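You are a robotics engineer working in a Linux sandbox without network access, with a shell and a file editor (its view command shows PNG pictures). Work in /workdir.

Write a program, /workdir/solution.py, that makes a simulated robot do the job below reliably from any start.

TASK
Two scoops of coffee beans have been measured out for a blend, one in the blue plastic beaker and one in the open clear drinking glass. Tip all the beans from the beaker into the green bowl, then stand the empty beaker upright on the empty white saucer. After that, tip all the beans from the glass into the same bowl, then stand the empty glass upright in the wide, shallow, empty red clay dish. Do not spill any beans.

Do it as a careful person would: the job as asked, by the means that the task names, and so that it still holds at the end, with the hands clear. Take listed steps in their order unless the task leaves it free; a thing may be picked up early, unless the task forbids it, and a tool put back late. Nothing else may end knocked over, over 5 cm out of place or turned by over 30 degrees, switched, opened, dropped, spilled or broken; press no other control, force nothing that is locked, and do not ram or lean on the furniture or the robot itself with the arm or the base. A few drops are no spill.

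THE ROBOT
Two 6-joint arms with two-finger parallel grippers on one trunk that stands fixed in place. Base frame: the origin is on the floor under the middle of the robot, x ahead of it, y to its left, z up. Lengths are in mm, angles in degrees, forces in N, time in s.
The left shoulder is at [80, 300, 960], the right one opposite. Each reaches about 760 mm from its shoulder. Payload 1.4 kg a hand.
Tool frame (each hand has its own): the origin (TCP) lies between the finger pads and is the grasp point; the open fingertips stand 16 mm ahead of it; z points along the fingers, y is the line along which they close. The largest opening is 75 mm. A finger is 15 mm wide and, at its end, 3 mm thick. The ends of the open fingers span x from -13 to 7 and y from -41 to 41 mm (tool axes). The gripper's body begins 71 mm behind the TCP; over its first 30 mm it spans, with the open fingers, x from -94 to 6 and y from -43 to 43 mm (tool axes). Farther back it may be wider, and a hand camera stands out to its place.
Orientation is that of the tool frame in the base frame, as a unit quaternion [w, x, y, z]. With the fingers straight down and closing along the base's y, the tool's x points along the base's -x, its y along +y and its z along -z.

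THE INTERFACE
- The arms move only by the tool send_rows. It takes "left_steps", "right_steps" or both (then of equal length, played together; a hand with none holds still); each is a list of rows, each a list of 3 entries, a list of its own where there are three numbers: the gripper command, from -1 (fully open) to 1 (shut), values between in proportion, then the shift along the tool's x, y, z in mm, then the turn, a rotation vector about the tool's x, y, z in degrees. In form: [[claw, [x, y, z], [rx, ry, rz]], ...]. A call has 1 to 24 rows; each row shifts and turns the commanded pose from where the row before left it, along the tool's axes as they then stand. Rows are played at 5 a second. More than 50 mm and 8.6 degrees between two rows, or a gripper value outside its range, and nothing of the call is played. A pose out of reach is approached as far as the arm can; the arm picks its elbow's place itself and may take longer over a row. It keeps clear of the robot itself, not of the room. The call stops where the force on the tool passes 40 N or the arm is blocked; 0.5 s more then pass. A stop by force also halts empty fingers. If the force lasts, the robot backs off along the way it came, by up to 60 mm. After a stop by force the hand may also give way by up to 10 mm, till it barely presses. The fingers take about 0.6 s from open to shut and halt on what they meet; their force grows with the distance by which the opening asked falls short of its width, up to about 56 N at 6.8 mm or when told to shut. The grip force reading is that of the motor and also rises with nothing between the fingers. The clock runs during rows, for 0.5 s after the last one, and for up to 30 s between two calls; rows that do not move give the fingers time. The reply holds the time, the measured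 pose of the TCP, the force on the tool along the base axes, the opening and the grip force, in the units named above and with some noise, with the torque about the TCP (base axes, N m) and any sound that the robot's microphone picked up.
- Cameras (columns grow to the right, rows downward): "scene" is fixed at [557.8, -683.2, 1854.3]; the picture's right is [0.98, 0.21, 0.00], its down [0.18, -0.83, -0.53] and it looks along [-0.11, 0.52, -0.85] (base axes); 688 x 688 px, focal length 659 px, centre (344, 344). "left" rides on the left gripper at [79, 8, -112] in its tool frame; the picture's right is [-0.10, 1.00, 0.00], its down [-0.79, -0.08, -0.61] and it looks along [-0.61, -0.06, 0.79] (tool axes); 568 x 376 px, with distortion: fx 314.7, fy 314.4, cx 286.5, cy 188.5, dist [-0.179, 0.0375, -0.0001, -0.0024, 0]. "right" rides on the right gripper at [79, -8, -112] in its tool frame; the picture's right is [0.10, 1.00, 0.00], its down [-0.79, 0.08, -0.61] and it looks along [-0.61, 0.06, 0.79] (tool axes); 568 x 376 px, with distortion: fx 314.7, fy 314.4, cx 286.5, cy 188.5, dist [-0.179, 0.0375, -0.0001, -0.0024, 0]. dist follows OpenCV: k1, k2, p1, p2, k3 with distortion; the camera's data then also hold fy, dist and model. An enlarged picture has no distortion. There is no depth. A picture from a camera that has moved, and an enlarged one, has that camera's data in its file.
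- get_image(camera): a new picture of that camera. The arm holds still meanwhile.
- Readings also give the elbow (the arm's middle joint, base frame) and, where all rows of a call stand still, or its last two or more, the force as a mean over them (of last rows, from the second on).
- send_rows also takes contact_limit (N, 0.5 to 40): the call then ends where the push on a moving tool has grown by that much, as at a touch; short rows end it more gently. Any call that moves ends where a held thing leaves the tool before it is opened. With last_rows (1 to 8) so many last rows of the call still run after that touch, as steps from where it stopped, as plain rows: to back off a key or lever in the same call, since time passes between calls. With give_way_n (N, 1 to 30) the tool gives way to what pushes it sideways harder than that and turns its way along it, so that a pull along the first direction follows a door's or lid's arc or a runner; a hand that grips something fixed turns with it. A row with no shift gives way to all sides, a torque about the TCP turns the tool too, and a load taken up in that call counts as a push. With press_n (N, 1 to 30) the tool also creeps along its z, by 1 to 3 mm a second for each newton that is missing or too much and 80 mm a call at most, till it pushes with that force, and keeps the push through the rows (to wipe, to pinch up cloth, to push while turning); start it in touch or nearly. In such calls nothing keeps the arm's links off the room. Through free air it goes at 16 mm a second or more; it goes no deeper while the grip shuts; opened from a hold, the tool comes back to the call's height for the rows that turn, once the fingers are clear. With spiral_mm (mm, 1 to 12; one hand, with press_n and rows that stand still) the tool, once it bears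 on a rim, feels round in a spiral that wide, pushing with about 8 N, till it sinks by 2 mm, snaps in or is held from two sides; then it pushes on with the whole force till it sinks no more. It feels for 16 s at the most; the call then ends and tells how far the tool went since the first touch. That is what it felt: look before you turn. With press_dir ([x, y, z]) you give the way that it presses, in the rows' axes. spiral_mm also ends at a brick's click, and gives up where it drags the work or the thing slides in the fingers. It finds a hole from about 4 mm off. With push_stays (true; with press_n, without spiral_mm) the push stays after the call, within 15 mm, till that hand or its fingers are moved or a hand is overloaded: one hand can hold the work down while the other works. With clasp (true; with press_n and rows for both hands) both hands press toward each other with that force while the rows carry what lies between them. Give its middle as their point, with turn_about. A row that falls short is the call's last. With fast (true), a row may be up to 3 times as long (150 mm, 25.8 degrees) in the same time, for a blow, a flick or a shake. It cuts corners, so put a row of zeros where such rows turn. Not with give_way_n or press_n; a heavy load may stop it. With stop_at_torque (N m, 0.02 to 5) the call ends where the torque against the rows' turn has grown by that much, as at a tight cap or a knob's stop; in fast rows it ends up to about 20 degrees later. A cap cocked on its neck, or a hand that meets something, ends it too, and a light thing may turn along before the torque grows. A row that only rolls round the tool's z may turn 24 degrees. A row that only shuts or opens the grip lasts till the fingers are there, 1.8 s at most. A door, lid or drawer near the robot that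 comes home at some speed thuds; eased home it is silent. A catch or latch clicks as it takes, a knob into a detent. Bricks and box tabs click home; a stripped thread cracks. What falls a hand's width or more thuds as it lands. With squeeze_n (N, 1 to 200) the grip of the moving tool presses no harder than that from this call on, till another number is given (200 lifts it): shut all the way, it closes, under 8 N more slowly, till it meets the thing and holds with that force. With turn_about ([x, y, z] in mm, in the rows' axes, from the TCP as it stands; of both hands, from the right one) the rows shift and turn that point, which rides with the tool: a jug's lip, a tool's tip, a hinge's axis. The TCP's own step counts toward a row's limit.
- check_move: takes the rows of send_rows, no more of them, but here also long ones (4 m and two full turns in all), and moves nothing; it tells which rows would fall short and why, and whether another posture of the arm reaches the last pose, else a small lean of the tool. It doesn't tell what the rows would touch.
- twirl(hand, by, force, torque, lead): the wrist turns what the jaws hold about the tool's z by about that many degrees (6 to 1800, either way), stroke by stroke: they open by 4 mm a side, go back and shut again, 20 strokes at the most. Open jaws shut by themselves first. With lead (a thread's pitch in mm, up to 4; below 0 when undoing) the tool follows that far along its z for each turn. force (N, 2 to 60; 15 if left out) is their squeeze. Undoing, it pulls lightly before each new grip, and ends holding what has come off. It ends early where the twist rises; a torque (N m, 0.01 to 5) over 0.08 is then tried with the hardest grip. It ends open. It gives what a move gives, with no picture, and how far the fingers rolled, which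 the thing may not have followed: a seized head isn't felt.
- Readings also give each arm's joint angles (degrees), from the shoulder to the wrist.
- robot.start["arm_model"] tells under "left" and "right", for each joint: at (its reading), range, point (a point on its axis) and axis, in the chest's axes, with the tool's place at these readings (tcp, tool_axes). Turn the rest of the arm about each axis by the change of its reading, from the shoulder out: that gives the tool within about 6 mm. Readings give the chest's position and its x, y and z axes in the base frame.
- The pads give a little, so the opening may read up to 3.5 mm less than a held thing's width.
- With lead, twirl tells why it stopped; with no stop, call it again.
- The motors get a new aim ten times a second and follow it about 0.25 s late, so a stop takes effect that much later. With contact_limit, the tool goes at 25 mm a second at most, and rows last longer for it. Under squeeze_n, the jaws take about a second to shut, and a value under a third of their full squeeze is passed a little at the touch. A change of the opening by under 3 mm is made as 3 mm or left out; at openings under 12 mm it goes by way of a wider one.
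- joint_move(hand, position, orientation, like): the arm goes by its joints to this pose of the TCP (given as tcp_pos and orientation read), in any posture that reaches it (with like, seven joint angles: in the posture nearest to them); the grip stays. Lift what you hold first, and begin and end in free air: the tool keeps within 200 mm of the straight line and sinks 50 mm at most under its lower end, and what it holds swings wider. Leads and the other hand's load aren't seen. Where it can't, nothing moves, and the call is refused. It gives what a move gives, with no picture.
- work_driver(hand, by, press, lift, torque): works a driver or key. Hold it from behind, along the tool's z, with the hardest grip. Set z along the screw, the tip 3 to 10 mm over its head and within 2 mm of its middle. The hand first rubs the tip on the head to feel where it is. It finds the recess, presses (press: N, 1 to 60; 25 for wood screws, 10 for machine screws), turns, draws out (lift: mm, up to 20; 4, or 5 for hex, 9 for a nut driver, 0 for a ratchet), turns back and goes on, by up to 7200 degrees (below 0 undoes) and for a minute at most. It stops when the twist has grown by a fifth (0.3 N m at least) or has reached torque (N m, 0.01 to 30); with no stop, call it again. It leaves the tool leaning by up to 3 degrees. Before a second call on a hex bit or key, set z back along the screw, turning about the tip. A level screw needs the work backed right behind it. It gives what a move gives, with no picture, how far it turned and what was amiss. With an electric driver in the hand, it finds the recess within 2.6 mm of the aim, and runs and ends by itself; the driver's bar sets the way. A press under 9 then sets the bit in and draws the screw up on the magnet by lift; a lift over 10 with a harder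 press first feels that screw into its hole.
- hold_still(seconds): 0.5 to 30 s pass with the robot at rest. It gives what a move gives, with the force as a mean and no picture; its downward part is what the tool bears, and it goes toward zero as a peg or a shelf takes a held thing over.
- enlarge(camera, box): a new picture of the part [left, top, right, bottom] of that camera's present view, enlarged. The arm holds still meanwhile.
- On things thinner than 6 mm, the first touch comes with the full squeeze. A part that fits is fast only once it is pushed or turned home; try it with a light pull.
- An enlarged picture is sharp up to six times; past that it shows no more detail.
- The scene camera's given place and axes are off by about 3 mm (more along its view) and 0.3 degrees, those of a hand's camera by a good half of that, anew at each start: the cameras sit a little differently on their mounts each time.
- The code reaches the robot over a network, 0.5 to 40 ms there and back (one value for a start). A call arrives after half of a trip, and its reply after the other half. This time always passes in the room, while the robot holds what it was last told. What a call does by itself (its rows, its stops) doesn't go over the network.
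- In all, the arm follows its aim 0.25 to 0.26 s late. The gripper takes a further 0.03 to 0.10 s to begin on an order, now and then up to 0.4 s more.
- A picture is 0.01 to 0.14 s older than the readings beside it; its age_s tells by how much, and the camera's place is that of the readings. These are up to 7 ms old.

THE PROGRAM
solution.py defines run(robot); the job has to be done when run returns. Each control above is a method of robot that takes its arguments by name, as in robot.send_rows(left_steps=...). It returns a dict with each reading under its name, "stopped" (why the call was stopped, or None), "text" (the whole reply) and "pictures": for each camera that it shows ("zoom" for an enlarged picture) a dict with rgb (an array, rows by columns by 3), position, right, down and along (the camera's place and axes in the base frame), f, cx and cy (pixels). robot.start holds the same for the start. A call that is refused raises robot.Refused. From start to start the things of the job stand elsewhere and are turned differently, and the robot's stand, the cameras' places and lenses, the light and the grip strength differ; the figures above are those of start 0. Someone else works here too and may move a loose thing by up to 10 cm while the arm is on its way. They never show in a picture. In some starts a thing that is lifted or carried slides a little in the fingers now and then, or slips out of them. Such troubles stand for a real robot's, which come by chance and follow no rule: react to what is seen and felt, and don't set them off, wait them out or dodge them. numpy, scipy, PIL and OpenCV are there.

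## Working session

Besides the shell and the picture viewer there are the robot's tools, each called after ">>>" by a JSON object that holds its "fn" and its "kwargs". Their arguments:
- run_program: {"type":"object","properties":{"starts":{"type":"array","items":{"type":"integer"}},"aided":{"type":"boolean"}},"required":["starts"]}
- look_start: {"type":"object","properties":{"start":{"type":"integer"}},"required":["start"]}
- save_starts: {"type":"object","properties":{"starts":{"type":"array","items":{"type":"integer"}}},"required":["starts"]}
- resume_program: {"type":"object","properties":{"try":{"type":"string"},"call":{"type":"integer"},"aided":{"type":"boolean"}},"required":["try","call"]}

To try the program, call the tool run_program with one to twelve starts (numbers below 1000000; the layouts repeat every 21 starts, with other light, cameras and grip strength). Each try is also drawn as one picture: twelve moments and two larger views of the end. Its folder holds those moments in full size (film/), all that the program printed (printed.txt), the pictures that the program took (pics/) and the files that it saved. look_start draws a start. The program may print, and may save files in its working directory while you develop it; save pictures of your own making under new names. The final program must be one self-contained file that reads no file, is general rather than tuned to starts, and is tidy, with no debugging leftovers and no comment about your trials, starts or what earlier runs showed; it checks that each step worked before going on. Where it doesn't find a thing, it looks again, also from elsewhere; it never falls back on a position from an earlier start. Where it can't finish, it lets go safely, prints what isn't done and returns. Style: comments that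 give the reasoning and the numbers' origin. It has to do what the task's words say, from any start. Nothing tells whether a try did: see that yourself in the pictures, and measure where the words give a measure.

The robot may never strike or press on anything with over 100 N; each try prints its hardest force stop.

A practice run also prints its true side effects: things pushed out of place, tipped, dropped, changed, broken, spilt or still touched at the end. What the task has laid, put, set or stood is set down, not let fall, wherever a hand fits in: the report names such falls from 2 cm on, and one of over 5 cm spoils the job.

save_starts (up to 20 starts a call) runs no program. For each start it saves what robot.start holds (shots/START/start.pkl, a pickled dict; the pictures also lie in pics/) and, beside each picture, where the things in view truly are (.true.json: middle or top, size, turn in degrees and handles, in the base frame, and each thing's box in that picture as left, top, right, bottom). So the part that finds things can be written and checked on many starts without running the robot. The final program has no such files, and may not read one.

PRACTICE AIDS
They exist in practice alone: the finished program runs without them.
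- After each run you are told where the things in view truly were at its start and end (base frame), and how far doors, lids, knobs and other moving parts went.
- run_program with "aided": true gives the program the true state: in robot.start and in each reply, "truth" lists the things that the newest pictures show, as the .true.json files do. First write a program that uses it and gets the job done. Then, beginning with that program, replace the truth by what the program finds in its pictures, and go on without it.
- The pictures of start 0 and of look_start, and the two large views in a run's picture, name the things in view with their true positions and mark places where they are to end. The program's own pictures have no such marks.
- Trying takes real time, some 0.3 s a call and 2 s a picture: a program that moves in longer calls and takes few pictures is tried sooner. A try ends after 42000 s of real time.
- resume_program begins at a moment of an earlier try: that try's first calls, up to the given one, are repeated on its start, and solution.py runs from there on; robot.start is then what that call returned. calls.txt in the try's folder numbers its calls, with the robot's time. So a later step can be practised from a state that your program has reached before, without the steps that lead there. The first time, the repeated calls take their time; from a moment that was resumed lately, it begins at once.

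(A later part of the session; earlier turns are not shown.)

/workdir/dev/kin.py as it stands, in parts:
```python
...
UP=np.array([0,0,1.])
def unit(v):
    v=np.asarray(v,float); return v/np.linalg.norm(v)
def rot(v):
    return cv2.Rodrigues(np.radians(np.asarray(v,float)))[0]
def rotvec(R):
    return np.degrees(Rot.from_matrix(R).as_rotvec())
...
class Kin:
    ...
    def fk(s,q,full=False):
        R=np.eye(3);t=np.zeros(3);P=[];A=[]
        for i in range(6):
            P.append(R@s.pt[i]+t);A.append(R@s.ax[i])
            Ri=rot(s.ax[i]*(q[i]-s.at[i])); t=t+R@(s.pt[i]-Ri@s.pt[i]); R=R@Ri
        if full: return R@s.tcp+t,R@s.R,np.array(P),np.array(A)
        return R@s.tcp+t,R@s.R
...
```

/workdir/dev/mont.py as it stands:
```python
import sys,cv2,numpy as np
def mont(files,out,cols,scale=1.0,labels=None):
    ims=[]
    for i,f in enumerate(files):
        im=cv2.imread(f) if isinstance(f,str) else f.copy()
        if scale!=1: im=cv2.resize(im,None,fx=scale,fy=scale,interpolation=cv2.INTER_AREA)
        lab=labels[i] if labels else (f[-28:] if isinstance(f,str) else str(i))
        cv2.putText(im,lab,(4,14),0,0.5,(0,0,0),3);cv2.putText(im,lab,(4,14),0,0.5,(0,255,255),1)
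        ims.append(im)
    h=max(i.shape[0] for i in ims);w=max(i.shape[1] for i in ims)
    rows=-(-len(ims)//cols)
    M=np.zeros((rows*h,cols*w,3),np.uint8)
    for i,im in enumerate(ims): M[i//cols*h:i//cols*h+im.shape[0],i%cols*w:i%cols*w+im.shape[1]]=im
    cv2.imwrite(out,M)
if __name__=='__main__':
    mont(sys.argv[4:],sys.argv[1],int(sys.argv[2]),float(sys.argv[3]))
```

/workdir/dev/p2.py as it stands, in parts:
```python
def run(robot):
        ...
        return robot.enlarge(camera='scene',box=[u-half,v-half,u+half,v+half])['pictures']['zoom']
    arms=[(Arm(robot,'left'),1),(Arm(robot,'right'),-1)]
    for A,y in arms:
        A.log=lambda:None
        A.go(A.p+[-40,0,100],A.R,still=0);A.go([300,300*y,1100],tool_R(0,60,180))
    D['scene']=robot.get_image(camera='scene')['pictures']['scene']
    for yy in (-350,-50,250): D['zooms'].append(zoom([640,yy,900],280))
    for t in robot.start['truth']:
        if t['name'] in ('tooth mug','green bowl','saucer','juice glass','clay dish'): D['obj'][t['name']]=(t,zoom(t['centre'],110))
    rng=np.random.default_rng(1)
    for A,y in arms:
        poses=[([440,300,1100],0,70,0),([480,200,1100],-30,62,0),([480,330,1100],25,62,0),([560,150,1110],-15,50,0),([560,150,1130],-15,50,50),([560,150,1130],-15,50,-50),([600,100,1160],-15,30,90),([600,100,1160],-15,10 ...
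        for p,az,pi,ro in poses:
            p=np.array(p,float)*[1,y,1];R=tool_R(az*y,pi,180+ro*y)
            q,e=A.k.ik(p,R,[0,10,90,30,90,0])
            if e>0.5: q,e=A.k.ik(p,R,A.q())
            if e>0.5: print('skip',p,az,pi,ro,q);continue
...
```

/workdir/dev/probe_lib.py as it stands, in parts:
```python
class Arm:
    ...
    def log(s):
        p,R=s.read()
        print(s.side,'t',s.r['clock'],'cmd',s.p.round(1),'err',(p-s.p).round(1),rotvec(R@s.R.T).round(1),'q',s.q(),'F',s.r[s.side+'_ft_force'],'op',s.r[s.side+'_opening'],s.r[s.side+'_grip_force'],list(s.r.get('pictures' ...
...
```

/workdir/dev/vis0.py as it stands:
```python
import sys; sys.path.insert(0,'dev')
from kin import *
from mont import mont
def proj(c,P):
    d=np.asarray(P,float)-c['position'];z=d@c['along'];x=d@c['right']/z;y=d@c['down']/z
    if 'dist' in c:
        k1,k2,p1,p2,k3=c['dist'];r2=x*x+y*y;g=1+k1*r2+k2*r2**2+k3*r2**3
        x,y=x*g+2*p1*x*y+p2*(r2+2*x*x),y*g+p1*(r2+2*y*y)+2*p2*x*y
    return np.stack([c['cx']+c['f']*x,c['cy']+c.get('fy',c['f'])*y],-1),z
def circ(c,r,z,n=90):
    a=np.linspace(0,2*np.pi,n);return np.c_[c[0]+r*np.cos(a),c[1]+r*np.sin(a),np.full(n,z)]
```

View /workdir/dev/m1.png

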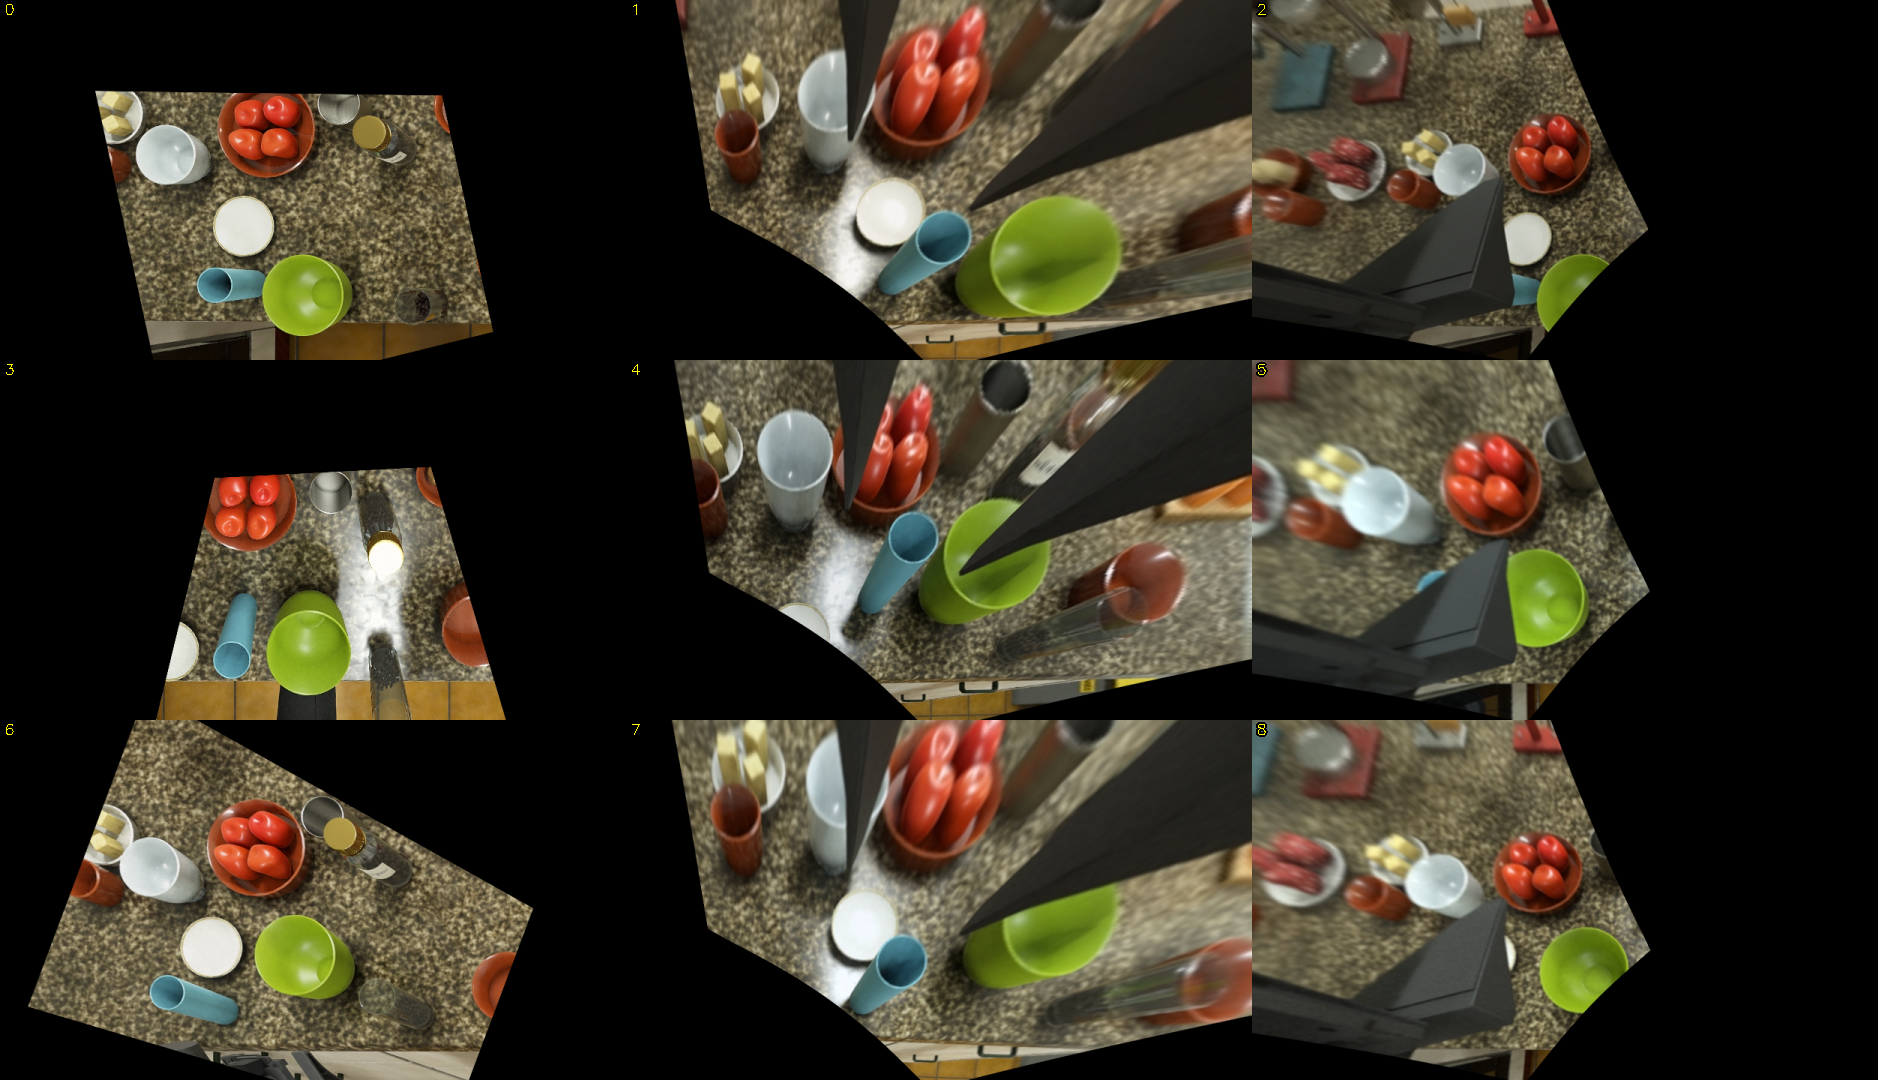

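View /workdir/dev/m2.png

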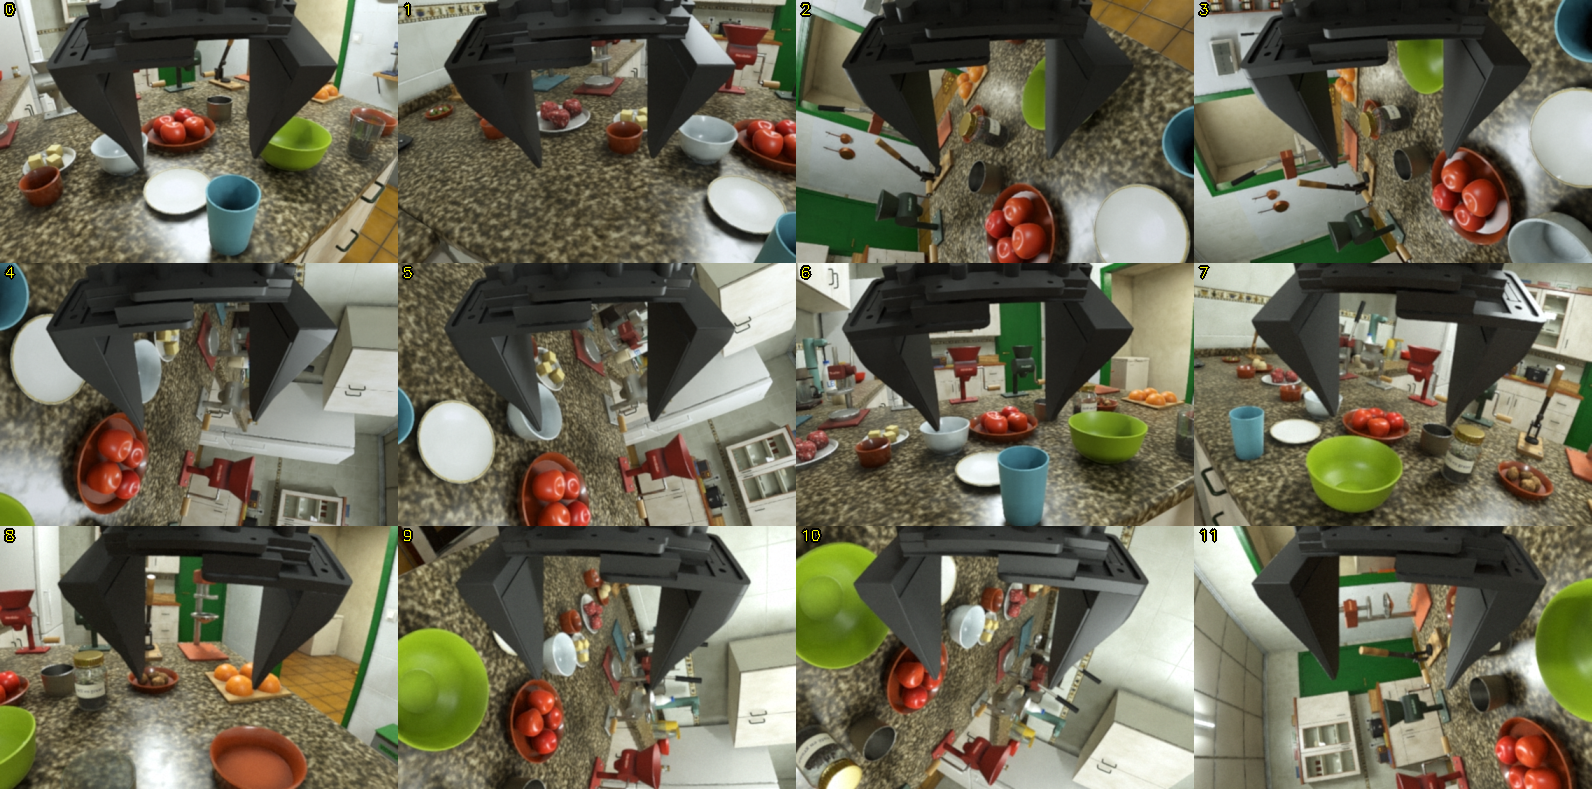

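```bash
cd /workdir; cat > dev/loc.py <<'E'
from vis0 import *
from scipy.optimize import least_squares
TOP=900.
class View:
    def __init__(s,pic):
        s.rgb=np.ascontiguousarray(pic['rgb']);s.p=np.array(pic['position'],float)
        s.R=Rot.from_matrix(np.column_stack([pic['right'],pic['down'],pic['along']])).as_matrix()
        s.f=np.array([pic['f'],pic.get('fy',pic['f'])]);s.c=np.array([pic['cx'],pic['cy']])-0.5;s.dist=np.array(pic.get('dist',np.zeros(5)),float)
        s.h,s.w=s.rgb.shape[:2]
    def moved(s,p,R):
        import copy;v=copy.copy(s);v.p=p;v.R=R;return v
    def project(s,P):
        d=(np.asarray(P,float)-s.p)@s.R;z=np.maximum(d[...,2],1e-3);x=d[...,0]/z;y=d[...,1]/z
        k1,k2,p1,p2,k3=s.dist;r2=np.minimum(x*x+y*y,4);g=1+r2*(k1+r2*(k2+r2*k3))
        return np.stack([x*g+2*p1*x*y+p2*(r2+2*x*x),y*g+p1*(r2+2*y*y)+2*p2*x*y],-1)*s.f+s.c
    def rays(s,uv):
        t=(np.asarray(uv,float)-s.c)/s.f;x,y=t[...,0],t[...,1];k1,k2,p1,p2,k3=s.dist
        for _ in range(10 if s.dist.any() else 0):
            r2=x*x+y*y;g=1+r2*(k1+r2*(k2+r2*k3))
            x,y=(t[...,0]-2*p1*x*y-p2*(r2+2*x*x))/g,(t[...,1]-p1*(r2+2*y*y)-2*p2*x*y)/g
        return np.stack([x,y,np.ones_like(x)],-1)@s.R.T
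    def on_level(s,uv,z):
        d=s.rays(uv);return s.p+d*((z-s.p[2])/np.minimum(d[...,2:],-1e-6))
def sample(im,uv):
    uv=np.clip(uv,-1e4,1e4).astype(np.float32);return cv2.remap(im,uv[...,0],uv[...,1],cv2.INTER_LINEAR)
def blur(a,s): return cv2.GaussianBlur(a,(0,0),s)
def grey(rgb): return cv2.cvtColor(rgb,cv2.COLOR_RGB2GRAY).astype(np.float32)
def speckle(g,fine,coarse):
    d=blur(g,fine)-blur(g,coarse);return d/np.sqrt(blur(d*d,1.5*coarse)+4)
class Map:
    O=np.array([330.,-750.]);S=1.5;N=(560,1000)
    def __init__(s,views):
        xs,ys=[s.O[i]+s.S*np.arange(s.N[i]) for i in (0,1)]
        G=np.stack([*np.meshgrid(xs,ys),np.full(s.N[::-1],TOP)],-1)
        s.g=np.zeros(s.N[::-1],np.float32)
        for v in views:
            uv=v.project(G);ok=(uv>1).all(-1)&(uv<[v.w-2,v.h-2]).all(-1)
            s.g[ok]=sample(grey(v.rgb),uv)[ok]+1
    def match(s,v,seen,reach,half=14,step=14):
        px=np.stack(np.meshgrid(np.arange(v.w),np.arange(v.h)),-1)
        P=v.on_level(px,TOP);m=(P[...,:2]-s.O)/s.S
        raw=sample(s.g,m);exp=speckle(raw,1.0,4)
        ok=(raw>0)&(np.linalg.norm(P-v.p,axis=-1)<4.5*(v.p[2]-TOP))
        ok=cv2.erode(ok.astype(np.uint8),np.ones((half+1,half+1),np.uint8))
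        pad=cv2.copyMakeBorder(seen,*[reach]*4,cv2.BORDER_CONSTANT)
        A=[];B=[];W=[]
        for y in range(half,v.h-half,step):
            for x in range(half,v.w-half,step):
                if not ok[y,x]: continue
                c=cv2.matchTemplate(pad[y-half:y+half+1+2*reach,x-half:x+half+1+2*reach],exp[y-half:y+half+1,x-half:x+half+1],cv2.TM_CCOEFF_NORMED)
                _,best,_,(i,j)=cv2.minMaxLoc(c)
                if best<0.45 or not(0<i<2*reach and 0<j<2*reach): continue
                a,b=c[j,i-1:i+2],c[j-1:j+2,i]
                sub=[(t[2]-t[0])/(2*(2*t[1]-t[0]-t[2])+1e-9) for t in (a,b)]
                A.append(P[y,x]);B.append([x+i-reach+sub[0],y+j-reach+sub[1]]);W.append(best)
        return np.array(A).reshape(-1,3),np.array(B).reshape(-1,2),np.array(W)
    def locate(s,v,reach=70):
        seen=speckle(grey(v.rgb),0.8,4);log=[]
        for reach,tol in ((reach,4),(12,2),(4,1)):
            A,B,W=s.match(v,seen,reach)
            if len(A)<10: return None,log
            d=v.rays(B)@v.R
            H,inl=cv2.findHomography(A[:,:2],d[:,:2]*v.f[0],cv2.RANSAC,tol,maxIters=20000,confidence=0.999)
            inl=inl.ravel()>0;log.append((len(A),int(inl.sum())))
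            if inl.sum()<10: return None,log
            A,B=A[inl],B[inl]
            at=lambda x:v.moved(v.p+x[:3],rot(x[3:])@v.R)
            f=least_squares(lambda x:np.r_[(at(x).project(A)-B).ravel(),x/[40,40,40,8,8,8]],np.zeros(6),loss='soft_l1',f_scale=0.5)
            v=at(f.x)
        v.cov=np.linalg.inv(f.jac.T@f.jac)*0.5**2;v.A=A;v.B=B
        log.append(round(float(np.sqrt(np.mean(f.fun**2))),2))
        return v,log
E
cat > dev/t4.py <<'E'
from loc import *
np.set_printoptions(precision=1,suppress=True,linewidth=200)
out={}
for s in (0,9,24):
    D=pickle.load(open(f'runs/004_start{s}/data.pkl','rb'))
    M=Map([View(D['scene'])]+[View(z) for z in D['zooms']])
    for side,q,(p,R),c in D['hand']:
        v=View(c);t=time.time();w,log=M.locate(v)
        if w is None: print(s,side,q,'fail',log);continue
        dR=w.R@v.R.T;pt=w.p+dR@(p-v.p)
        print(s,side[0],q.round(0),'dp',pt-p,'dr',rotvec(dR),'sd',np.sqrt(np.diag(w.cov))[:3],log)
        out.setdefault((s,side),[]).append((q,p,R,pt,dR@R,w.cov,v,w))
print(time.time()-t)
pickle.dump(out,open('dev/loc1.pkl','wb'))
E
python3 dev/t4.py
```

```text
0 l [ 12.  30.  38.  84.  82. -16.] dp [ 7.4  1.5 -5.2] dr [ 3.1  1.3 -0.8] sd [0.3 0.2 0.3] [(378, 131), (195, 153), (158, 150), 0.2]
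0 l [ -2.  29.  40.  85. 100.  20.] dp [ 7.  -0.3 -3.6] dr [ 1.9  2.3 -1.5] sd [0.2 0.2 0.2] [(439, 312), (363, 331), (338, 325), 0.11]
0 l [ 27.  27.  58.  37. 101. -84.] dp [ 7.3 -3.1 -9.1] dr [3.5 1.2 0.2] sd [0.4 0.2 0.4] [(365, 141), (208, 159), (176, 153), 0.19]
0 l [  28.   17.   93.  -10.  103. -110.] dp [ 11.6  -4.5 -12.5] dr [2.8 1.6 0.8] sd [0.4 0.3 0.5] [(306, 109), (147, 114), (129, 111), 0.19]
0 l [ 17.  14.  97. -11.  92. 112.] dp [ 13.6  -4.6 -13.2] dr [2.5 1.9 0.7] sd [0.3 0.7 0.3] [(258, 81), (135, 84), (94, 76), 0.2]
0 l [16. 22. 63. 34. 91. 91.] dp [ 10.   -3.3 -11.8] dr [3.  1.6 0.1] sd [0.3 0.3 0.4] [(291, 133), (179, 138), (144, 138), 0.14]
0 l [16. -4. 90. 50. 91.  1.] dp [ 8.2  2.5 -7. ] dr [ 3.1  1.3 -0.4] sd [0.3 0.3 0.5] [(259, 97), (145, 109), (113, 110), 0.14]
0 r [ 12.  32.  32.  88.  82. -16.] dp [ 1.8  6.3 28.8] dr [ 2.7 -9.4 -1.8] sd [0.3 0.2 0.4] [(409, 189), (217, 170), (179, 169), 0.14]
0 r [ -2.  28.  43.  83. 100.  20.] dp [ 0.2  1.3 10.8] dr [ 0.9 -7.2 -1.3] sd [0.2 0.3 0.2] [(335, 220), (239, 214), (220, 207), 0.14]
0 r [ 28.  26.  56.  37. 101. -83.] dp [-14.    5.3  24.5] dr [ 4.  -5.5 -0.9] sd [0.3 0.2 0.3] [(385, 225), (268, 189), (217, 164), 0.15]
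0 r [  28.   17.   93.   -9.  103. -109.] dp [-22.8   0.2  28.3] dr [ 4.1 -5.5 -0.5] sd [0.4 0.3 0.5] [(376, 180), (200, 150), (164, 144), 0.14]
0 r [ 17.  14.  97. -11.  92. 112.] dp [-24.7   1.6  31.6] dr [ 3.  -6.3  0.1] sd [0.6 1.  0.6] [(239, 130), (113, 105), (107, 97), 0.17]
0 r [16. 22. 63. 33. 91. 91.] dp [-14.4   4.6  28.4] dr [ 3.2 -6.3 -0.4] sd [0.4 0.6 0.5] [(260, 176), (173, 169), (171, 164), 0.17]
0 r [15. -4. 90. 50. 90.  0.] dp [-4.5  8.2 20.3] dr [ 2.9 -6.2 -1.2] sd [0.4 0.4 0.7] [(249, 104), (116, 88), (89, 88), 0.13]
9 l [ 12.  30.  38.  84.  82. -16.] dp [-1.5  3.4 -1. ] dr [-0.3  1.3 -1.3] sd [0.4 0.2 0.4] [(290, 93), (107, 95), (96, 92), 0.22]
9 l [ -2.  29.  41.  85. 100.  20.] dp [-0.7 -1.2 -0.8] dr [-1.3  1.8 -1.6] sd [0.6 0.8 0.7] [(171, 92), (99, 96), (97, 93), 0.19]
9 l [ 28.  28.  56.  38. 102. -83.] dp [ 3.8  3.3 -7.5] dr [ 1.5  1.7 -1.7] sd [0.6 0.3 0.5] [(301, 109), (137, 124), (129, 114), 0.19]
9 l [  28.   17.   94.  -10.  103. -110.] dp [ 7.5  1.2 -8.8] dr [ 2.1  1.4 -1.5] sd [0.6 0.3 0.4] [(276, 87), (129, 102), (106, 96), 0.22]
9 l [ 17.  14.  97. -11.  92. 112.] dp [ 5.7 -0.4 -7.1] dr [ 1.6  1.8 -1.6] sd [1.2 1.2 1. ] [(185, 55), (77, 65), (66, 54), 0.25]
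9 l [16. 22. 64. 33. 91. 91.] dp [ 1.8 -0.4 -5.1] dr [ 1.   1.8 -1.8] sd [0.7 0.7 0.7] [(199, 98), (119, 110), (111, 102), 0.21]
9 l [15. -4. 90. 50. 90.  0.] dp [-1.4  0.5 -3.9] dr [ 0.4  1.5 -1.8] sd [0.5 0.4 0.6] [(165, 58), (71, 69), (71, 70), 0.18]
9 r [ 12.  31.  36.  86.  82. -16.] dp [-0.1 -1.4  2.4] dr [ 0.7 -0.2 -1.5] sd [0.3 0.3 0.4] [(334, 118), (150, 125), (131, 120), 0.21]
9 r [ -1.  29.  42.  84. 100.  20.] dp [1.2 2.4 1.9] dr [ 1.  -0.9 -1.1] sd [0.2 0.3 0.2] [(302, 198), (231, 201), (210, 190), 0.17]
9 r [ 28.  27.  56.  37. 101. -83.] dp [ 1.  -1.4  1.6] dr [ 0.8  0.2 -0.8] sd [0.6 0.6 0.7] [(300, 76), (115, 85), (89, 80), 0.24]
9 r [  28.   17.   93.   -9.  103. -110.] dp [ 0.  -2.2  1.2] dr [ 0.9 -0.  -0.3] sd [0.8 0.5 0.9] [(225, 80), (92, 85), (87, 75), 0.22]
9 r [ 17.  14.  97. -11.  92. 112.] dp [-1.2  0.8  2.1] dr [ 0.9 -0.1  0.2] sd [0.9 1.1 0.9] [(212, 57), (66, 57), (61, 55), 0.24]
9 r [16. 22. 64. 33. 91. 91.] dp [-0.3  1.3  4.3] dr [ 1.1 -0.2 -0.4] sd [0.6 0.5 0.6] [(249, 94), (116, 102), (105, 95), 0.21]
9 r [15. -4. 90. 50. 90.  0.] dp [-1.4  1.   1.9] dr [ 1.1 -0.3 -0.8] sd [0.4 0.7 0.7] [(208, 80), (107, 85), (89, 68), 0.18]
24 l [ 12.  30.  38.  84.  82. -16.] dp [-6.7 17.8 -1. ] dr [-0.1  4.5  2. ] sd [0.2 0.2 0.2] [(414, 202), (295, 241), (252, 226), 0.31]
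24 l [ -2.  29.  42.  84. 100.  20.] dp [-7.1 10.4  0.7] dr [-1.3  3.9  1.5] sd [0.1 0.2 0.2] [(459, 305), (368, 337), (341, 328), 0.27]
24 l [ 28.  27.  57.  38. 102. -83.] dp [  1.6  16.7 -15.5] dr [0.2 4.3 0.8] sd [0.3 0.2 0.3] [(369, 165), (215, 193), (195, 179), 0.35]
24 l [  28.   17.   93.   -9.  103. -110.] dp [  8.7  14.5 -17.9] dr [0.3 4.5 0.1] sd [0.3 0.3 0.3] [(358, 136), (193, 157), (161, 140), 0.31]
24 l [ 17.  14.  97. -11.  92. 112.] dp [  6.4  11.3 -16.1] dr [-0.3  4.9  0. ] sd [0.2 0.4 0.6] [(302, 108), (159, 120), (125, 109), 0.27]
24 l [16. 22. 64. 33. 91. 91.] dp [  1.   12.7 -12.5] dr [-0.3  4.8  0.7] sd [0.2 0.3 0.3] [(310, 156), (235, 181), (192, 175), 0.31]
24 l [16. -4. 90. 50. 90.  0.] dp [-6.4 15.3 -4.8] dr [-0.3  4.4  1.2] sd [0.2 0.2 0.3] [(295, 133), (227, 184), (192, 179), 0.25]
24 r [ 12.  32.  32.  88.  82. -16.] dp [-6.2 10.5 23.4] dr [-1.3 -8.9  1.3] sd [0.2 0.2 0.2] [(441, 246), (287, 243), (259, 224), 0.24]
24 r [ -2.  28.  43.  83. 100.  20.] dp [-9.5  7.7 13.5] dr [-2.8 -6.   2. ] sd [0.2 0.3 0.2] [(435, 290), (301, 268), (276, 256), 0.23]
24 r [ 28.  27.  56.  38. 102. -83.] dp [-19.1  13.9  28.3] dr [-0.6 -6.   0.1] sd [0.3 0.3 0.3] [(433, 233), (272, 218), (242, 195), 0.31]
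24 r [  28.   18.   93.  -10.  103. -110.] dp [-30.2   9.8  33.4] dr [-0.2 -6.1 -1.1] sd [0.3 0.3 0.4] [(407, 175), (202, 155), (173, 143), 0.24]
24 r [ 17.  14.  97. -12.  92. 112.] dp [-30.1  16.5  30. ] dr [-1.7 -6.7 -1.2] sd [0.3 0.6 0.4] [(253, 110), (122, 106), (108, 99), 0.27]
24 r [16. 22. 63. 34. 91. 91.] dp [-21.   18.2  25.7] dr [-1.9 -6.9 -0.1] sd [0.3 0.5 0.5] [(296, 156), (149, 143), (146, 141), 0.23]
24 r [15. -4. 90. 49. 90.  0.] dp [-12.1  13.4  21.8] dr [-1.5 -7.2  0.7] sd [0.3 0.6 0.5] [(260, 110), (123, 92), (99, 87), 0.22]
0.36310291290283203
```

```bash
cd /workdir; cat > dev/t5.py <<'E'
from loc import *
np.set_printoptions(precision=1,suppress=True,linewidth=200)
out=pickle.load(open('dev/loc1.pkl','rb'))
def torque(k,q):
    p,R,P,A=k.fk(q,True)
    ms=[(1,(P[1]+P[2])/2,1.2),(2,(P[2]+P[3])/2,0.85),(3,P[4],0.46),(4,P[5],0.35),(5,p+R@[-44,0,-80],0.6)]
    return np.array([sum(np.cross(c-P[j],[0,0,-9.81e-3*m])@A[j] for i,c,m in ms if i>=j) for j in range(6)])
for s in (0,9,24):
    D=pickle.load(open(f'runs/004_start{s}/data.pkl','rb'));sc=View(D['scene'])
    K={side:Kin(D['start'],side) for side in ('left','right')}
    obs=[(i,side,o,torque(K[side],o[0])) for i,side in enumerate(K) for o in out[s,side] if o[0][3]<87]
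    if s==0:
        for o in obs[:7]: print(o[2][0],o[3].round(2).tolist(), K[o[1]].fk(o[2][0])[0]-o[2][1])
    for comp in (1e-3,0.5):
        sig=np.r_[[3,3,5,.3,.3,.3],np.tile(np.r_[[2.5]*6,[1.7]*3,[.17]*3,[comp]*6],2)]
        def model(x,i,side,o,tau):
            q,p,R,pt,Rt,cov,v,w=o;y=x[6+18*i:24+18*i];k=K[side]
            p0,R0=k.fk(q);p1,R1=k.fk(q+y[:6]+y[12:]*tau)
            dR=R1@R0.T;cp=p1+dR@(v.p-p0)+R1@y[6:9];cR=dR@v.R@rot(y[9:12])
            return v.moved(cp,cR)
        def res(x,each=False):
            s2=sc.moved(sc.p+sc.R@x[:3],sc.R@rot(x[3:6]));r=[]
            for i,side,o,tau in obs:
                w=o[7];A=s2.on_level(sc.project(w.A[::4]),TOP);m=model(x,i,side,o,tau)
                e=(m.project(A)-w.B[::4]).ravel()
                if each:
                    f=least_squares(lambda z:(m.moved(m.p+z[:3],rot(z[3:])@m.R).project(A)-w.B[::4]).ravel(),np.zeros(6));r.append(f.x)
                else: r.append(e/0.7)
            return r if each else np.r_[np.concatenate(r),x/sig]
        f=least_squares(res,np.zeros(42),x_scale=sig);x=f.x;e=np.array(res(x,True))
        print(s,comp,'cost',round(f.cost),'scene',x[:6],'rms',np.sqrt((e**2).mean(0)),'max',np.abs(e).max(0))
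        for i in (0,1): y=x[6+18*i:24+18*i];print('     off',y[:6],'mount',y[6:12],'comp',y[12:].round(2).tolist())
E
python3 dev/t5.py
```

```text
[ 11.7  30.2  37.7  83.9  81.9 -15.6] [0.0, 8.34, 4.61, 0.93, 0.08, -0.0] [ 0.2  0.1 -0.1]
[ -1.5  29.4  40.4  85.1 100.3  20. ] [0.0, 8.26, 4.62, 0.86, -0.1, -0.0] [0.1 0.2 0.4]
[ 27.3  27.   57.6  36.9 101.2 -83.5] [0.0, 9.14, 5.78, 1.49, -0.06, 0.0] [-0.3  0.3  0.8]
[  28.3   16.7   93.    -9.5  103.  -109.6] [0.0, 8.29, 6.16, 1.64, -0.03, 0.0] [ 0.2  0.6 -0.4]
[ 17.   14.   96.9 -11.4  91.8 112.1] [0.0, 7.96, 6.16, 1.66, -0.0, -0.0] [ 0.1 -0.2  0.3]
[16.1 22.2 63.  33.7 90.7 90.8] [0.0, 8.64, 5.84, 1.53, -0.0, -0.0] [-0.  -0.1  0.1]
[15.8 -4.1 90.  49.6 90.7  0.8] [0.0, 5.08, 5.61, 1.29, -0.01, -0.0] [0.  0.3 0. ]
0 0.001 cost 638 scene [ 51.2 -11.1  15.5   0.3  -1.8  -3.2] rms [1.6 1.8 1.7 0.3 0.3 0.2] max [3.1 3.4 3.4 0.5 0.5 0.4]
     off [-2.7  1.7 -1.2  2.1  2.1 -1.2] mount [ 0.4 -1.6 -6.7  0.1  0.1  0.1] comp [0.0, -0.0, -0.0, -0.0, 0.0, 0.0]
     off [ 3.2  0.9 -1.3 -6.2 -0.4  1.4] mount [ 1.3  0.6 -5.3  0.1  0.   0. ] comp [-0.0, 0.0, -0.0, -0.0, 0.0, 0.0]
0 0.5 cost 327 scene [28.5 -5.2 13.6  0.3 -1.  -2. ] rms [1.9 1.9 1.9 0.3 0.3 0.1] max [3.4 3.2 4.1 0.5 0.5 0.2]
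     off [-1.3  2.2 -2.8  2.1  2.1 -1.3] mount [ 0.2 -1.8 -3.3  0.1  0.1  0.1] comp [0.0, -0.03, 0.19, 0.16, 3.02, 0.0]
     off [ 2.4 -6.5  4.9 -7.1 -0.   1.8] mount [-1.1  0.8  5.1  0.2  0.  -0. ] comp [0.0, 0.32, -0.1, 0.11, 0.12, -0.0]
9 0.001 cost 286 scene [13.2 -1.9  5.5 -0.  -0.6 -0.2] rms [1.9 1.6 2.4 0.3 0.4 0.1] max [3.  3.3 4.6 0.7 0.6 0.3]
     off [-1.   1.4 -1.2  1.8 -1.7 -1.4] mount [ 1.9 -1.6 -7.7  0.1  0.   0.1] comp [-0.0, -0.0, 0.0, 0.0, 0.0, -0.0]
     off [ 0.2  1.1 -0.9 -0.4 -0.4  1.3] mount [ 2.2  1.3 -8.7  0.2 -0.1 -0.1] comp [0.0, -0.0, -0.0, -0.0, 0.0, 0.0]
9 0.5 cost 147 scene [ 6.3 -0.4  4.3 -0.1 -0.3 -0.1] rms [1.3 1.5 1.9 0.3 0.3 0.1] max [3.  3.1 4.1 0.6 0.6 0.3]
     off [-0.9  3.  -3.   1.3 -1.8 -1.6] mount [ 2.3 -1.5 -5.9  0.1 -0.   0. ] comp [0.0, -0.08, 0.09, 0.53, 2.16, -0.0]
     off [-0.2  1.8 -1.9 -0.5 -0.5  1.2] mount [ 2.4  1.2 -7.1  0.1 -0.  -0.1] comp [-0.0, -0.04, 0.07, 0.15, 1.87, 0.0]
24 0.001 cost 1096 scene [ 79.8 -19.7  16.4  -0.2  -2.4  -2.3] rms [2.2 2.1 1.6 0.3 0.3 0.2] max [3.7 4.5 3.9 0.5 0.6 0.3]
     off [-3.8  1.8 -1.4  3.7 -0.5  1.7] mount [  2.1   0.6 -10.3   0.1   0.    0. ] comp [-0.0, -0.0, 0.0, 0.0, 0.0, 0.0]
     off [ 3.7  1.2 -2.2 -5.   1.7 -2.8] mount [ 3.5  0.  -7.5 -0.1  0.1  0. ] comp [-0.0, 0.0, -0.0, -0.0, -0.0, 0.0]
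24 0.5 cost 570 scene [41.4 -8.6  4.9 -0.1 -1.1 -1.3] rms [2.1 3.4 1.7 0.4 0.3 0.2] max [3.3 6.5 3.8 0.9 0.7 0.4]
     off [-2.3  4.6 -6.1  4.6 -0.6  1.5] mount [ 2.  -0.1 -9.1  0.1  0.1  0. ] comp [0.0, -0.13, 0.38, 0.07, 2.49, 0.01]
     off [ 2.5 -6.9  4.3 -6.1  1.9 -2.4] mount [ 0.6 -0.1  4.3 -0.   0.1  0. ] comp [-0.0, 0.35, -0.09, 0.19, -0.64, 0.0]
```

```bash
cd /workdir; cat > dev/t6.py <<'E'
from loc import *
from scipy.optimize import minimize
from scipy.linalg import block_diag
np.set_printoptions(precision=2,suppress=True,linewidth=200)
out=pickle.load(open('dev/loc1.pkl','rb'))
def torque(k,q):
    p,R,P,A=k.fk(q,True)
    ms=[(1,(P[1]+P[2])/2,1.2),(2,(P[2]+P[3])/2,0.85),(3,P[4],0.46),(4,P[5],0.35),(5,p+R@[-44,0,-80],0.6)]
    M=[sum(np.cross(c-P[j],[0,0,-9.81e-3*m]) for i,c,m in ms if i>=j) for j in range(6)]
    return np.array([M[j]@A[j] for j in range(6)]),M
sets=[]
for s in (0,9,24):
    D=pickle.load(open(f'runs/004_start{s}/data.pkl','rb'));sc=View(D['scene'])
    rows=[];Y=[];C=[]
    for i,side in enumerate(('left','right')):
        k=Kin(D['start'],side)
        for q,p,R,pt,Rt,cov,v,w in out[s,side]:
            if q[3]>87: continue
            _,_,P,A=k.fk(q,True);tau,M=torque(k,q);c=(v.p+w.p)/2
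            tw=lambda a,o:np.r_[np.radians(np.cross(a,c-o)),a]
            Jq=np.array([tw(A[j],P[j]) for j in range(6)]).T;tr=lambda d:np.r_[d,0,0,0]
            mid=np.array([0,15,90,0,90,0]);g={}
            g['off123']=Jq[:,:3];g['off456']=Jq[:,3:];g['gain123']=(Jq*(q-mid)/100)[:,:3];g['gain456']=(Jq*(q-mid)/100)[:,3:]
            g['comp23']=(Jq*tau)[:,1:3];g['comp45']=(Jq*tau)[:,3:5];g['lash5']=(Jq*np.tanh(tau/0.05))[:,4:5]
            g['ecc']=np.c_[Jq*np.sin(np.radians(q)),Jq*np.cos(np.radians(q))];g['ecc2']=np.c_[Jq*np.sin(np.radians(2*q)),Jq*np.cos(np.radians(2*q))]
            g['tilt']=np.array([tw(np.eye(3)[j],P[0]) for j in (0,1)]).T;g['base']=np.eye(6)[:,:3]
            g['len']=np.array([tr(unit(P[2]-P[1])),tr(unit(P[3]-P[2]))]).T
            g['twist']=np.array([tw(unit(P[2]-P[1]),P[1]),tw(unit(P[3]-P[2]),P[2])]).T
            g['mp']=np.array([tr(a) for a in R.T]).T;g['mr']=np.array([tw(a,c) for a in R.T]).T
            g={n:np.c_[m*(i==0),m*(i==1)] for n,m in g.items()}
            Jp=np.array([(w.moved(w.p+e[:3],rot(e[3:])@w.R).project(w.A)-w.project(w.A)).ravel()*100 for e in np.eye(6)/100]).T
            Js=np.array([(w.project(sc.moved(sc.p+sc.R@e[:3],sc.R@rot(e[3:])).on_level(sc.project(w.A),TOP))-w.project(w.A)).ravel() for e in np.diag([3,3,5,.3,.3,.3])]).T
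            g['scene']=np.linalg.lstsq(Jp,Js,rcond=None)[0]
            g['np']=np.kron(np.eye(14)[len(rows)],np.eye(6)[:,:3]);g['nq']=np.kron(np.eye(14)[len(rows)],Jq)
            rows.append(g);Y.append(np.r_[w.p-v.p,rotvec(w.R@v.R.T)]);C.append(cov)
    Hs={n:np.vstack([r[n] for r in rows]) for n in rows[0]}
    sets.append(({n:H@H.T for n,H in Hs.items()},np.concatenate(Y),block_diag(*C),Hs))
names=list(sets[0][0])
def nll(l):
    t=0
    for K,y,C,_ in sets:
        S=C+sum(np.exp(2*a)*K[n] for a,n in zip(l,names));t+=y@np.linalg.solve(S,y)/2+np.linalg.slogdet(S)[1]/2
    return t
f=minimize(nll,np.full(len(names),-1.),method='L-BFGS-B',bounds=[(-6,3)]*len(names))
print(f.fun,{n:round(float(np.exp(a)),2) for n,a in zip(names,f.x)})
for K,y,C,Hs in sets:
    S=C+sum(np.exp(2*a)*K[n] for a,n in zip(f.x,names));Si=np.linalg.inv(S);al=Si@y
    e=np.array([np.linalg.solve(Si[i:i+6,i:i+6],al[i:i+6]) for i in range(0,len(y),6)]);print('LOO rms',np.sqrt((e**2).mean(0)))
    for a,n in zip(f.x,names):
        if np.exp(a)>0.04 and n[0]!='n' and n[:3]!='ecc': print('   ',n,np.exp(2*a)*Hs[n].T@al)
E
python3 dev/t6.py
```

```text
23.487783622002443 {'off123': 0.39, 'off456': 2.94, 'gain123': 0.13, 'gain456': 0.06, 'comp23': 0.03, 'comp45': 0.7, 'lash5': 0.16, 'ecc': 0.0, 'ecc2': 0.0, 'tilt': 0.42, 'base': 10.7, 'len': 1.32, 'twist': 0.0, 'mp': 1.18, 'mr': 0.11, 'scene': 0.55, 'np': 0.0, 'nq': 0.07}
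LOO rms [0.83 0.68 0.86 0.24 0.15 0.21]
    off123 [ 0.73  0.66  0.08 -0.32  0.14 -0.11]
    off456 [ 1.15  2.14 -1.23 -7.43 -0.66  1.35]
    gain123 [ 0.02  0.   -0.01 -0.05  0.01 -0.02]
    gain456 [-0.01 -0.01 -0.09 -0.02  0.   -0.01]
    comp45 [0.74 0.61 0.45 0.11]
    lash5 [0.23 0.01]
    tilt [-0.03 -0.96 -0.25 -0.29]
    base [ 12.97  -1.4   -0.98 -25.47   0.77   4.86]
    len [-0.28  1.25 -1.17 -0.78]
    mp [-0.33 -0.24  1.65  0.1  -0.23  1.09]
    mr [ 0.04  0.09  0.01 -0.07  0.25  0.  ]
    scene [ 0.09  0.13  0.19 -0.03  0.11 -0.89]
LOO rms [0.51 0.87 0.79 0.13 0.13 0.18]
    off123 [-0.34  0.09 -0.13 -0.44  0.03  0.07]
    off456 [ 1.12 -1.66 -1.28 -1.14 -0.57  1.33]
    gain123 [-0.02  0.01 -0.01 -0.06  0.03  0.02]
    gain456 [-0.01 -0.   -0.03 -0.01  0.   -0.04]
    comp45 [0.64 0.31 0.57 0.32]
    lash5 [0.15 0.1 ]
    tilt [ 0.06 -0.3  -0.31 -0.44]
    base [10.49  0.1  -0.72  2.25 -0.77  0.11]
    len [-0.95  1.08  0.21  0.16]
    mp [ 1.39 -1.27 -0.97  1.16  0.15 -0.83]
    mr [-0.01  0.05  0.03 -0.04  0.19 -0.  ]
    scene [ 0.    0.06  0.28 -0.28 -0.25  0.24]
LOO rms [0.7  0.84 0.84 0.16 0.17 0.19]
    off123 [-0.38  0.15 -0.24 -0.07  0.1   0.09]
    off456 [ 3.36 -0.48  1.84 -7.42  1.54 -2.85]
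    gain123 [-0.07  0.02  0.01 -0.04  0.04 -0.11]
    gain456 [-0.   -0.   -0.02 -0.   -0.   -0.04]
    comp45 [0.58 0.33 0.71 0.17]
    lash5 [0.13 0.05]
    tilt [ 0.19 -0.21 -0.26 -0.36]
    base [ 13.43  -0.98   0.1  -26.32   5.05   8.1 ]
    len [-0.35  1.28 -1.91 -0.65]
    mp [ 0.01  0.68 -2.27  1.91 -0.3   0.34]
    mr [ 0.    0.1  -0.01 -0.08 -0.   -0.01]
    scene [ 0.1  -0.04 -0.04 -0.56  0.78 -0.55]
```

```bash
cd /workdir; cat > dev/edge.py <<'E'
from loc import *
from scipy.optimize import minimize
def outline(profile,foot,axis,eye):
    pr=np.array(profile,float);e=eye-foot;eh=e@axis;u=e-eh*axis;rho=np.linalg.norm(u);u=u/rho;w=np.cross(axis,u)
    rad=lambda a:np.outer(np.cos(a),u)+np.outer(np.sin(a),w)
    a=np.linspace(0,2*np.pi,60,endpoint=False)
    P=[foot+pr[-1,0]*rad(a)+pr[-1,1]*axis];T=[rad(a+np.pi/2)]
    for k,((r0,h0),(r1,h1)) in enumerate(zip(pr,pr[1:])):
        sl=(r1-r0)/(h1-h0);c=(r0-sl*(h0-eh))/rho
        if abs(c)>=1: continue
        phi=np.arccos(c);h=np.arange(h0+2,h1,4.)
        for d in rad(np.array([phi,-phi])):
            P.append(foot+np.outer(r0+sl*(h-h0),d)+np.outer(h,axis));T.append(np.tile(unit(axis+sl*d),(len(h),1)))
        if k==0:
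            a=np.linspace(-phi,phi,20);P.append(foot+r0*rad(a)+h0*axis);T.append(rad(a+np.pi/2))
    return np.vstack(P),np.vstack(T)
def edge_field(v,px,soft):
    im=blur(np.sqrt(v.rgb.astype(np.float32))*16,0.9)
    gx,gy=cv2.Sobel(im,-1,1,0)/8,cv2.Sobel(im,-1,0,1)/8
    e=(gx*gx+gy*gy).sum(-1);n=e+blur(e,3*px)+6
    return blur(np.dstack([(gx*gx-gy*gy).sum(-1)/n,(2*gx*gy).sum(-1)/n]),soft*px)
def support(v,F,P,T):
    uv=v.project(P);t=v.project(P+T)-uv;tx,ty=t[...,0],t[...,1]
    f=sample(F,uv.reshape(-1,uv.shape[-2],2)).reshape(uv.shape)
    return (f[...,0]*(ty*ty-tx*tx)-2*f[...,1]*tx*ty)/(tx*tx+ty*ty+1e-9)
E
cat > dev/t7.py <<'E'
from edge import *
np.set_printoptions(precision=1,suppress=True,linewidth=200)
SH={'tooth mug':[(26,0),(31,90)],'juice glass':[(29,0),(33,90)],'green bowl':[(45,12),(62,35),(70,58),(73,76)],'saucer':[(30,0),(57,16)],'clay dish':[(62,0),(68,37)]}
ims=[]
Ds=[pickle.load(open(f'runs/004_start{s}/data.pkl','rb')) for s in (0,9,24)]
for D in Ds:
  for n,pr in SH.items():
    t,z=D['obj'][n];v=View(z);c=np.r_[t['centre'][:2],TOP];px=v.f[0]/np.linalg.norm(c-v.p)
    P,T=outline(pr,c,UP,v.p);F=edge_field(v,px,1.0)
    g=np.arange(-20,20.1,1);d=np.stack([*np.meshgrid(g,g),np.zeros((len(g),)*2)],-1).reshape(-1,1,3)
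    sc=support(v,F,P+d,T).mean(1);b=sc.argmax();c=c+d[b,0];second=sc[np.linalg.norm(d-d[b],axis=-1)[:,0]>8].max()
    F=edge_field(v,px,0.35);pr=np.array(pr,float)
    def mk(x): p=pr.copy();p[:,0]+=x[2:];return outline(p,c+[x[0],x[1],0],UP,v.p)
    N=2+len(pr);f=minimize(lambda x:-support(v,F,*mk(x)).mean(),np.zeros(N),method='Nelder-Mead',options=dict(initial_simplex=np.vstack([np.zeros(N),np.eye(N)])))
    print(n,d[b,0,:2],'%.2f %.2f'%(sc[b],second),f.x[:2],pr[:,0]+f.x[2:],'%.2f'%-f.fun)
    im=v.rgb[...,::-1].copy()
    for u in v.project(mk(f.x)[0]): cv2.circle(im,tuple(np.round(u).astype(int)),1,(255,0,255),-1)
    ims.append(im[94:594,94:594])
mont(ims,'dev/m1.png',5,0.75)
E
python3 dev/t7.py
```

```text
tooth mug [5. 1.] 0.30 0.15 [ 0.  -0.4] [26.8 32. ] 0.55
juice glass [2. 1.] 0.29 0.13 [0.3 0. ] [28.8 33.9] 0.40
green bowl [4. 2.] 0.27 0.14 [-0.1 -0.1] [47.8 62.3 67.8 73.3] 0.44
saucer [ 5. -4.] 0.33 0.12 [-0.  -0.9] [30.8 58. ] 0.50
clay dish [1. 1.] 0.34 0.20 [ 0.  -0.7] [62.1 67.7] 0.60
tooth mug [2. 1.] 0.34 0.14 [-0.7 -0.3] [27.1 31.5] 0.53
juice glass [2. 0.] 0.31 0.19 [ 0.1 -0.1] [28.9 34. ] 0.45
green bowl [ 7. -1.] 0.21 0.14 [-3.1  1. ] [47.7 66.4 70.8 75. ] 0.58
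saucer [ 8. -2.] 0.31 0.18 [-0.   0.1] [29.7 58. ] 0.50
clay dish [3. 0.] 0.25 0.12 [0.5 0.3] [60.1 67.7] 0.49
tooth mug [-2. 11.] 0.36 0.15 [0.2 0.5] [26.9 32.3] 0.60
juice glass [-3.  8.] 0.29 0.16 [0.4 0.8] [29.1 33.2] 0.40
green bowl [-5.  6.] 0.23 0.14 [2.5 1.1] [47.1 72.2 68.9 75.2] 0.58
saucer [-4.  6.] 0.31 0.17 [0.4 0.8] [31.  56.7] 0.42
clay dish [-4.  5.] 0.30 0.14 [ 0.2 -0.1] [63.3 67.9] 0.47
```

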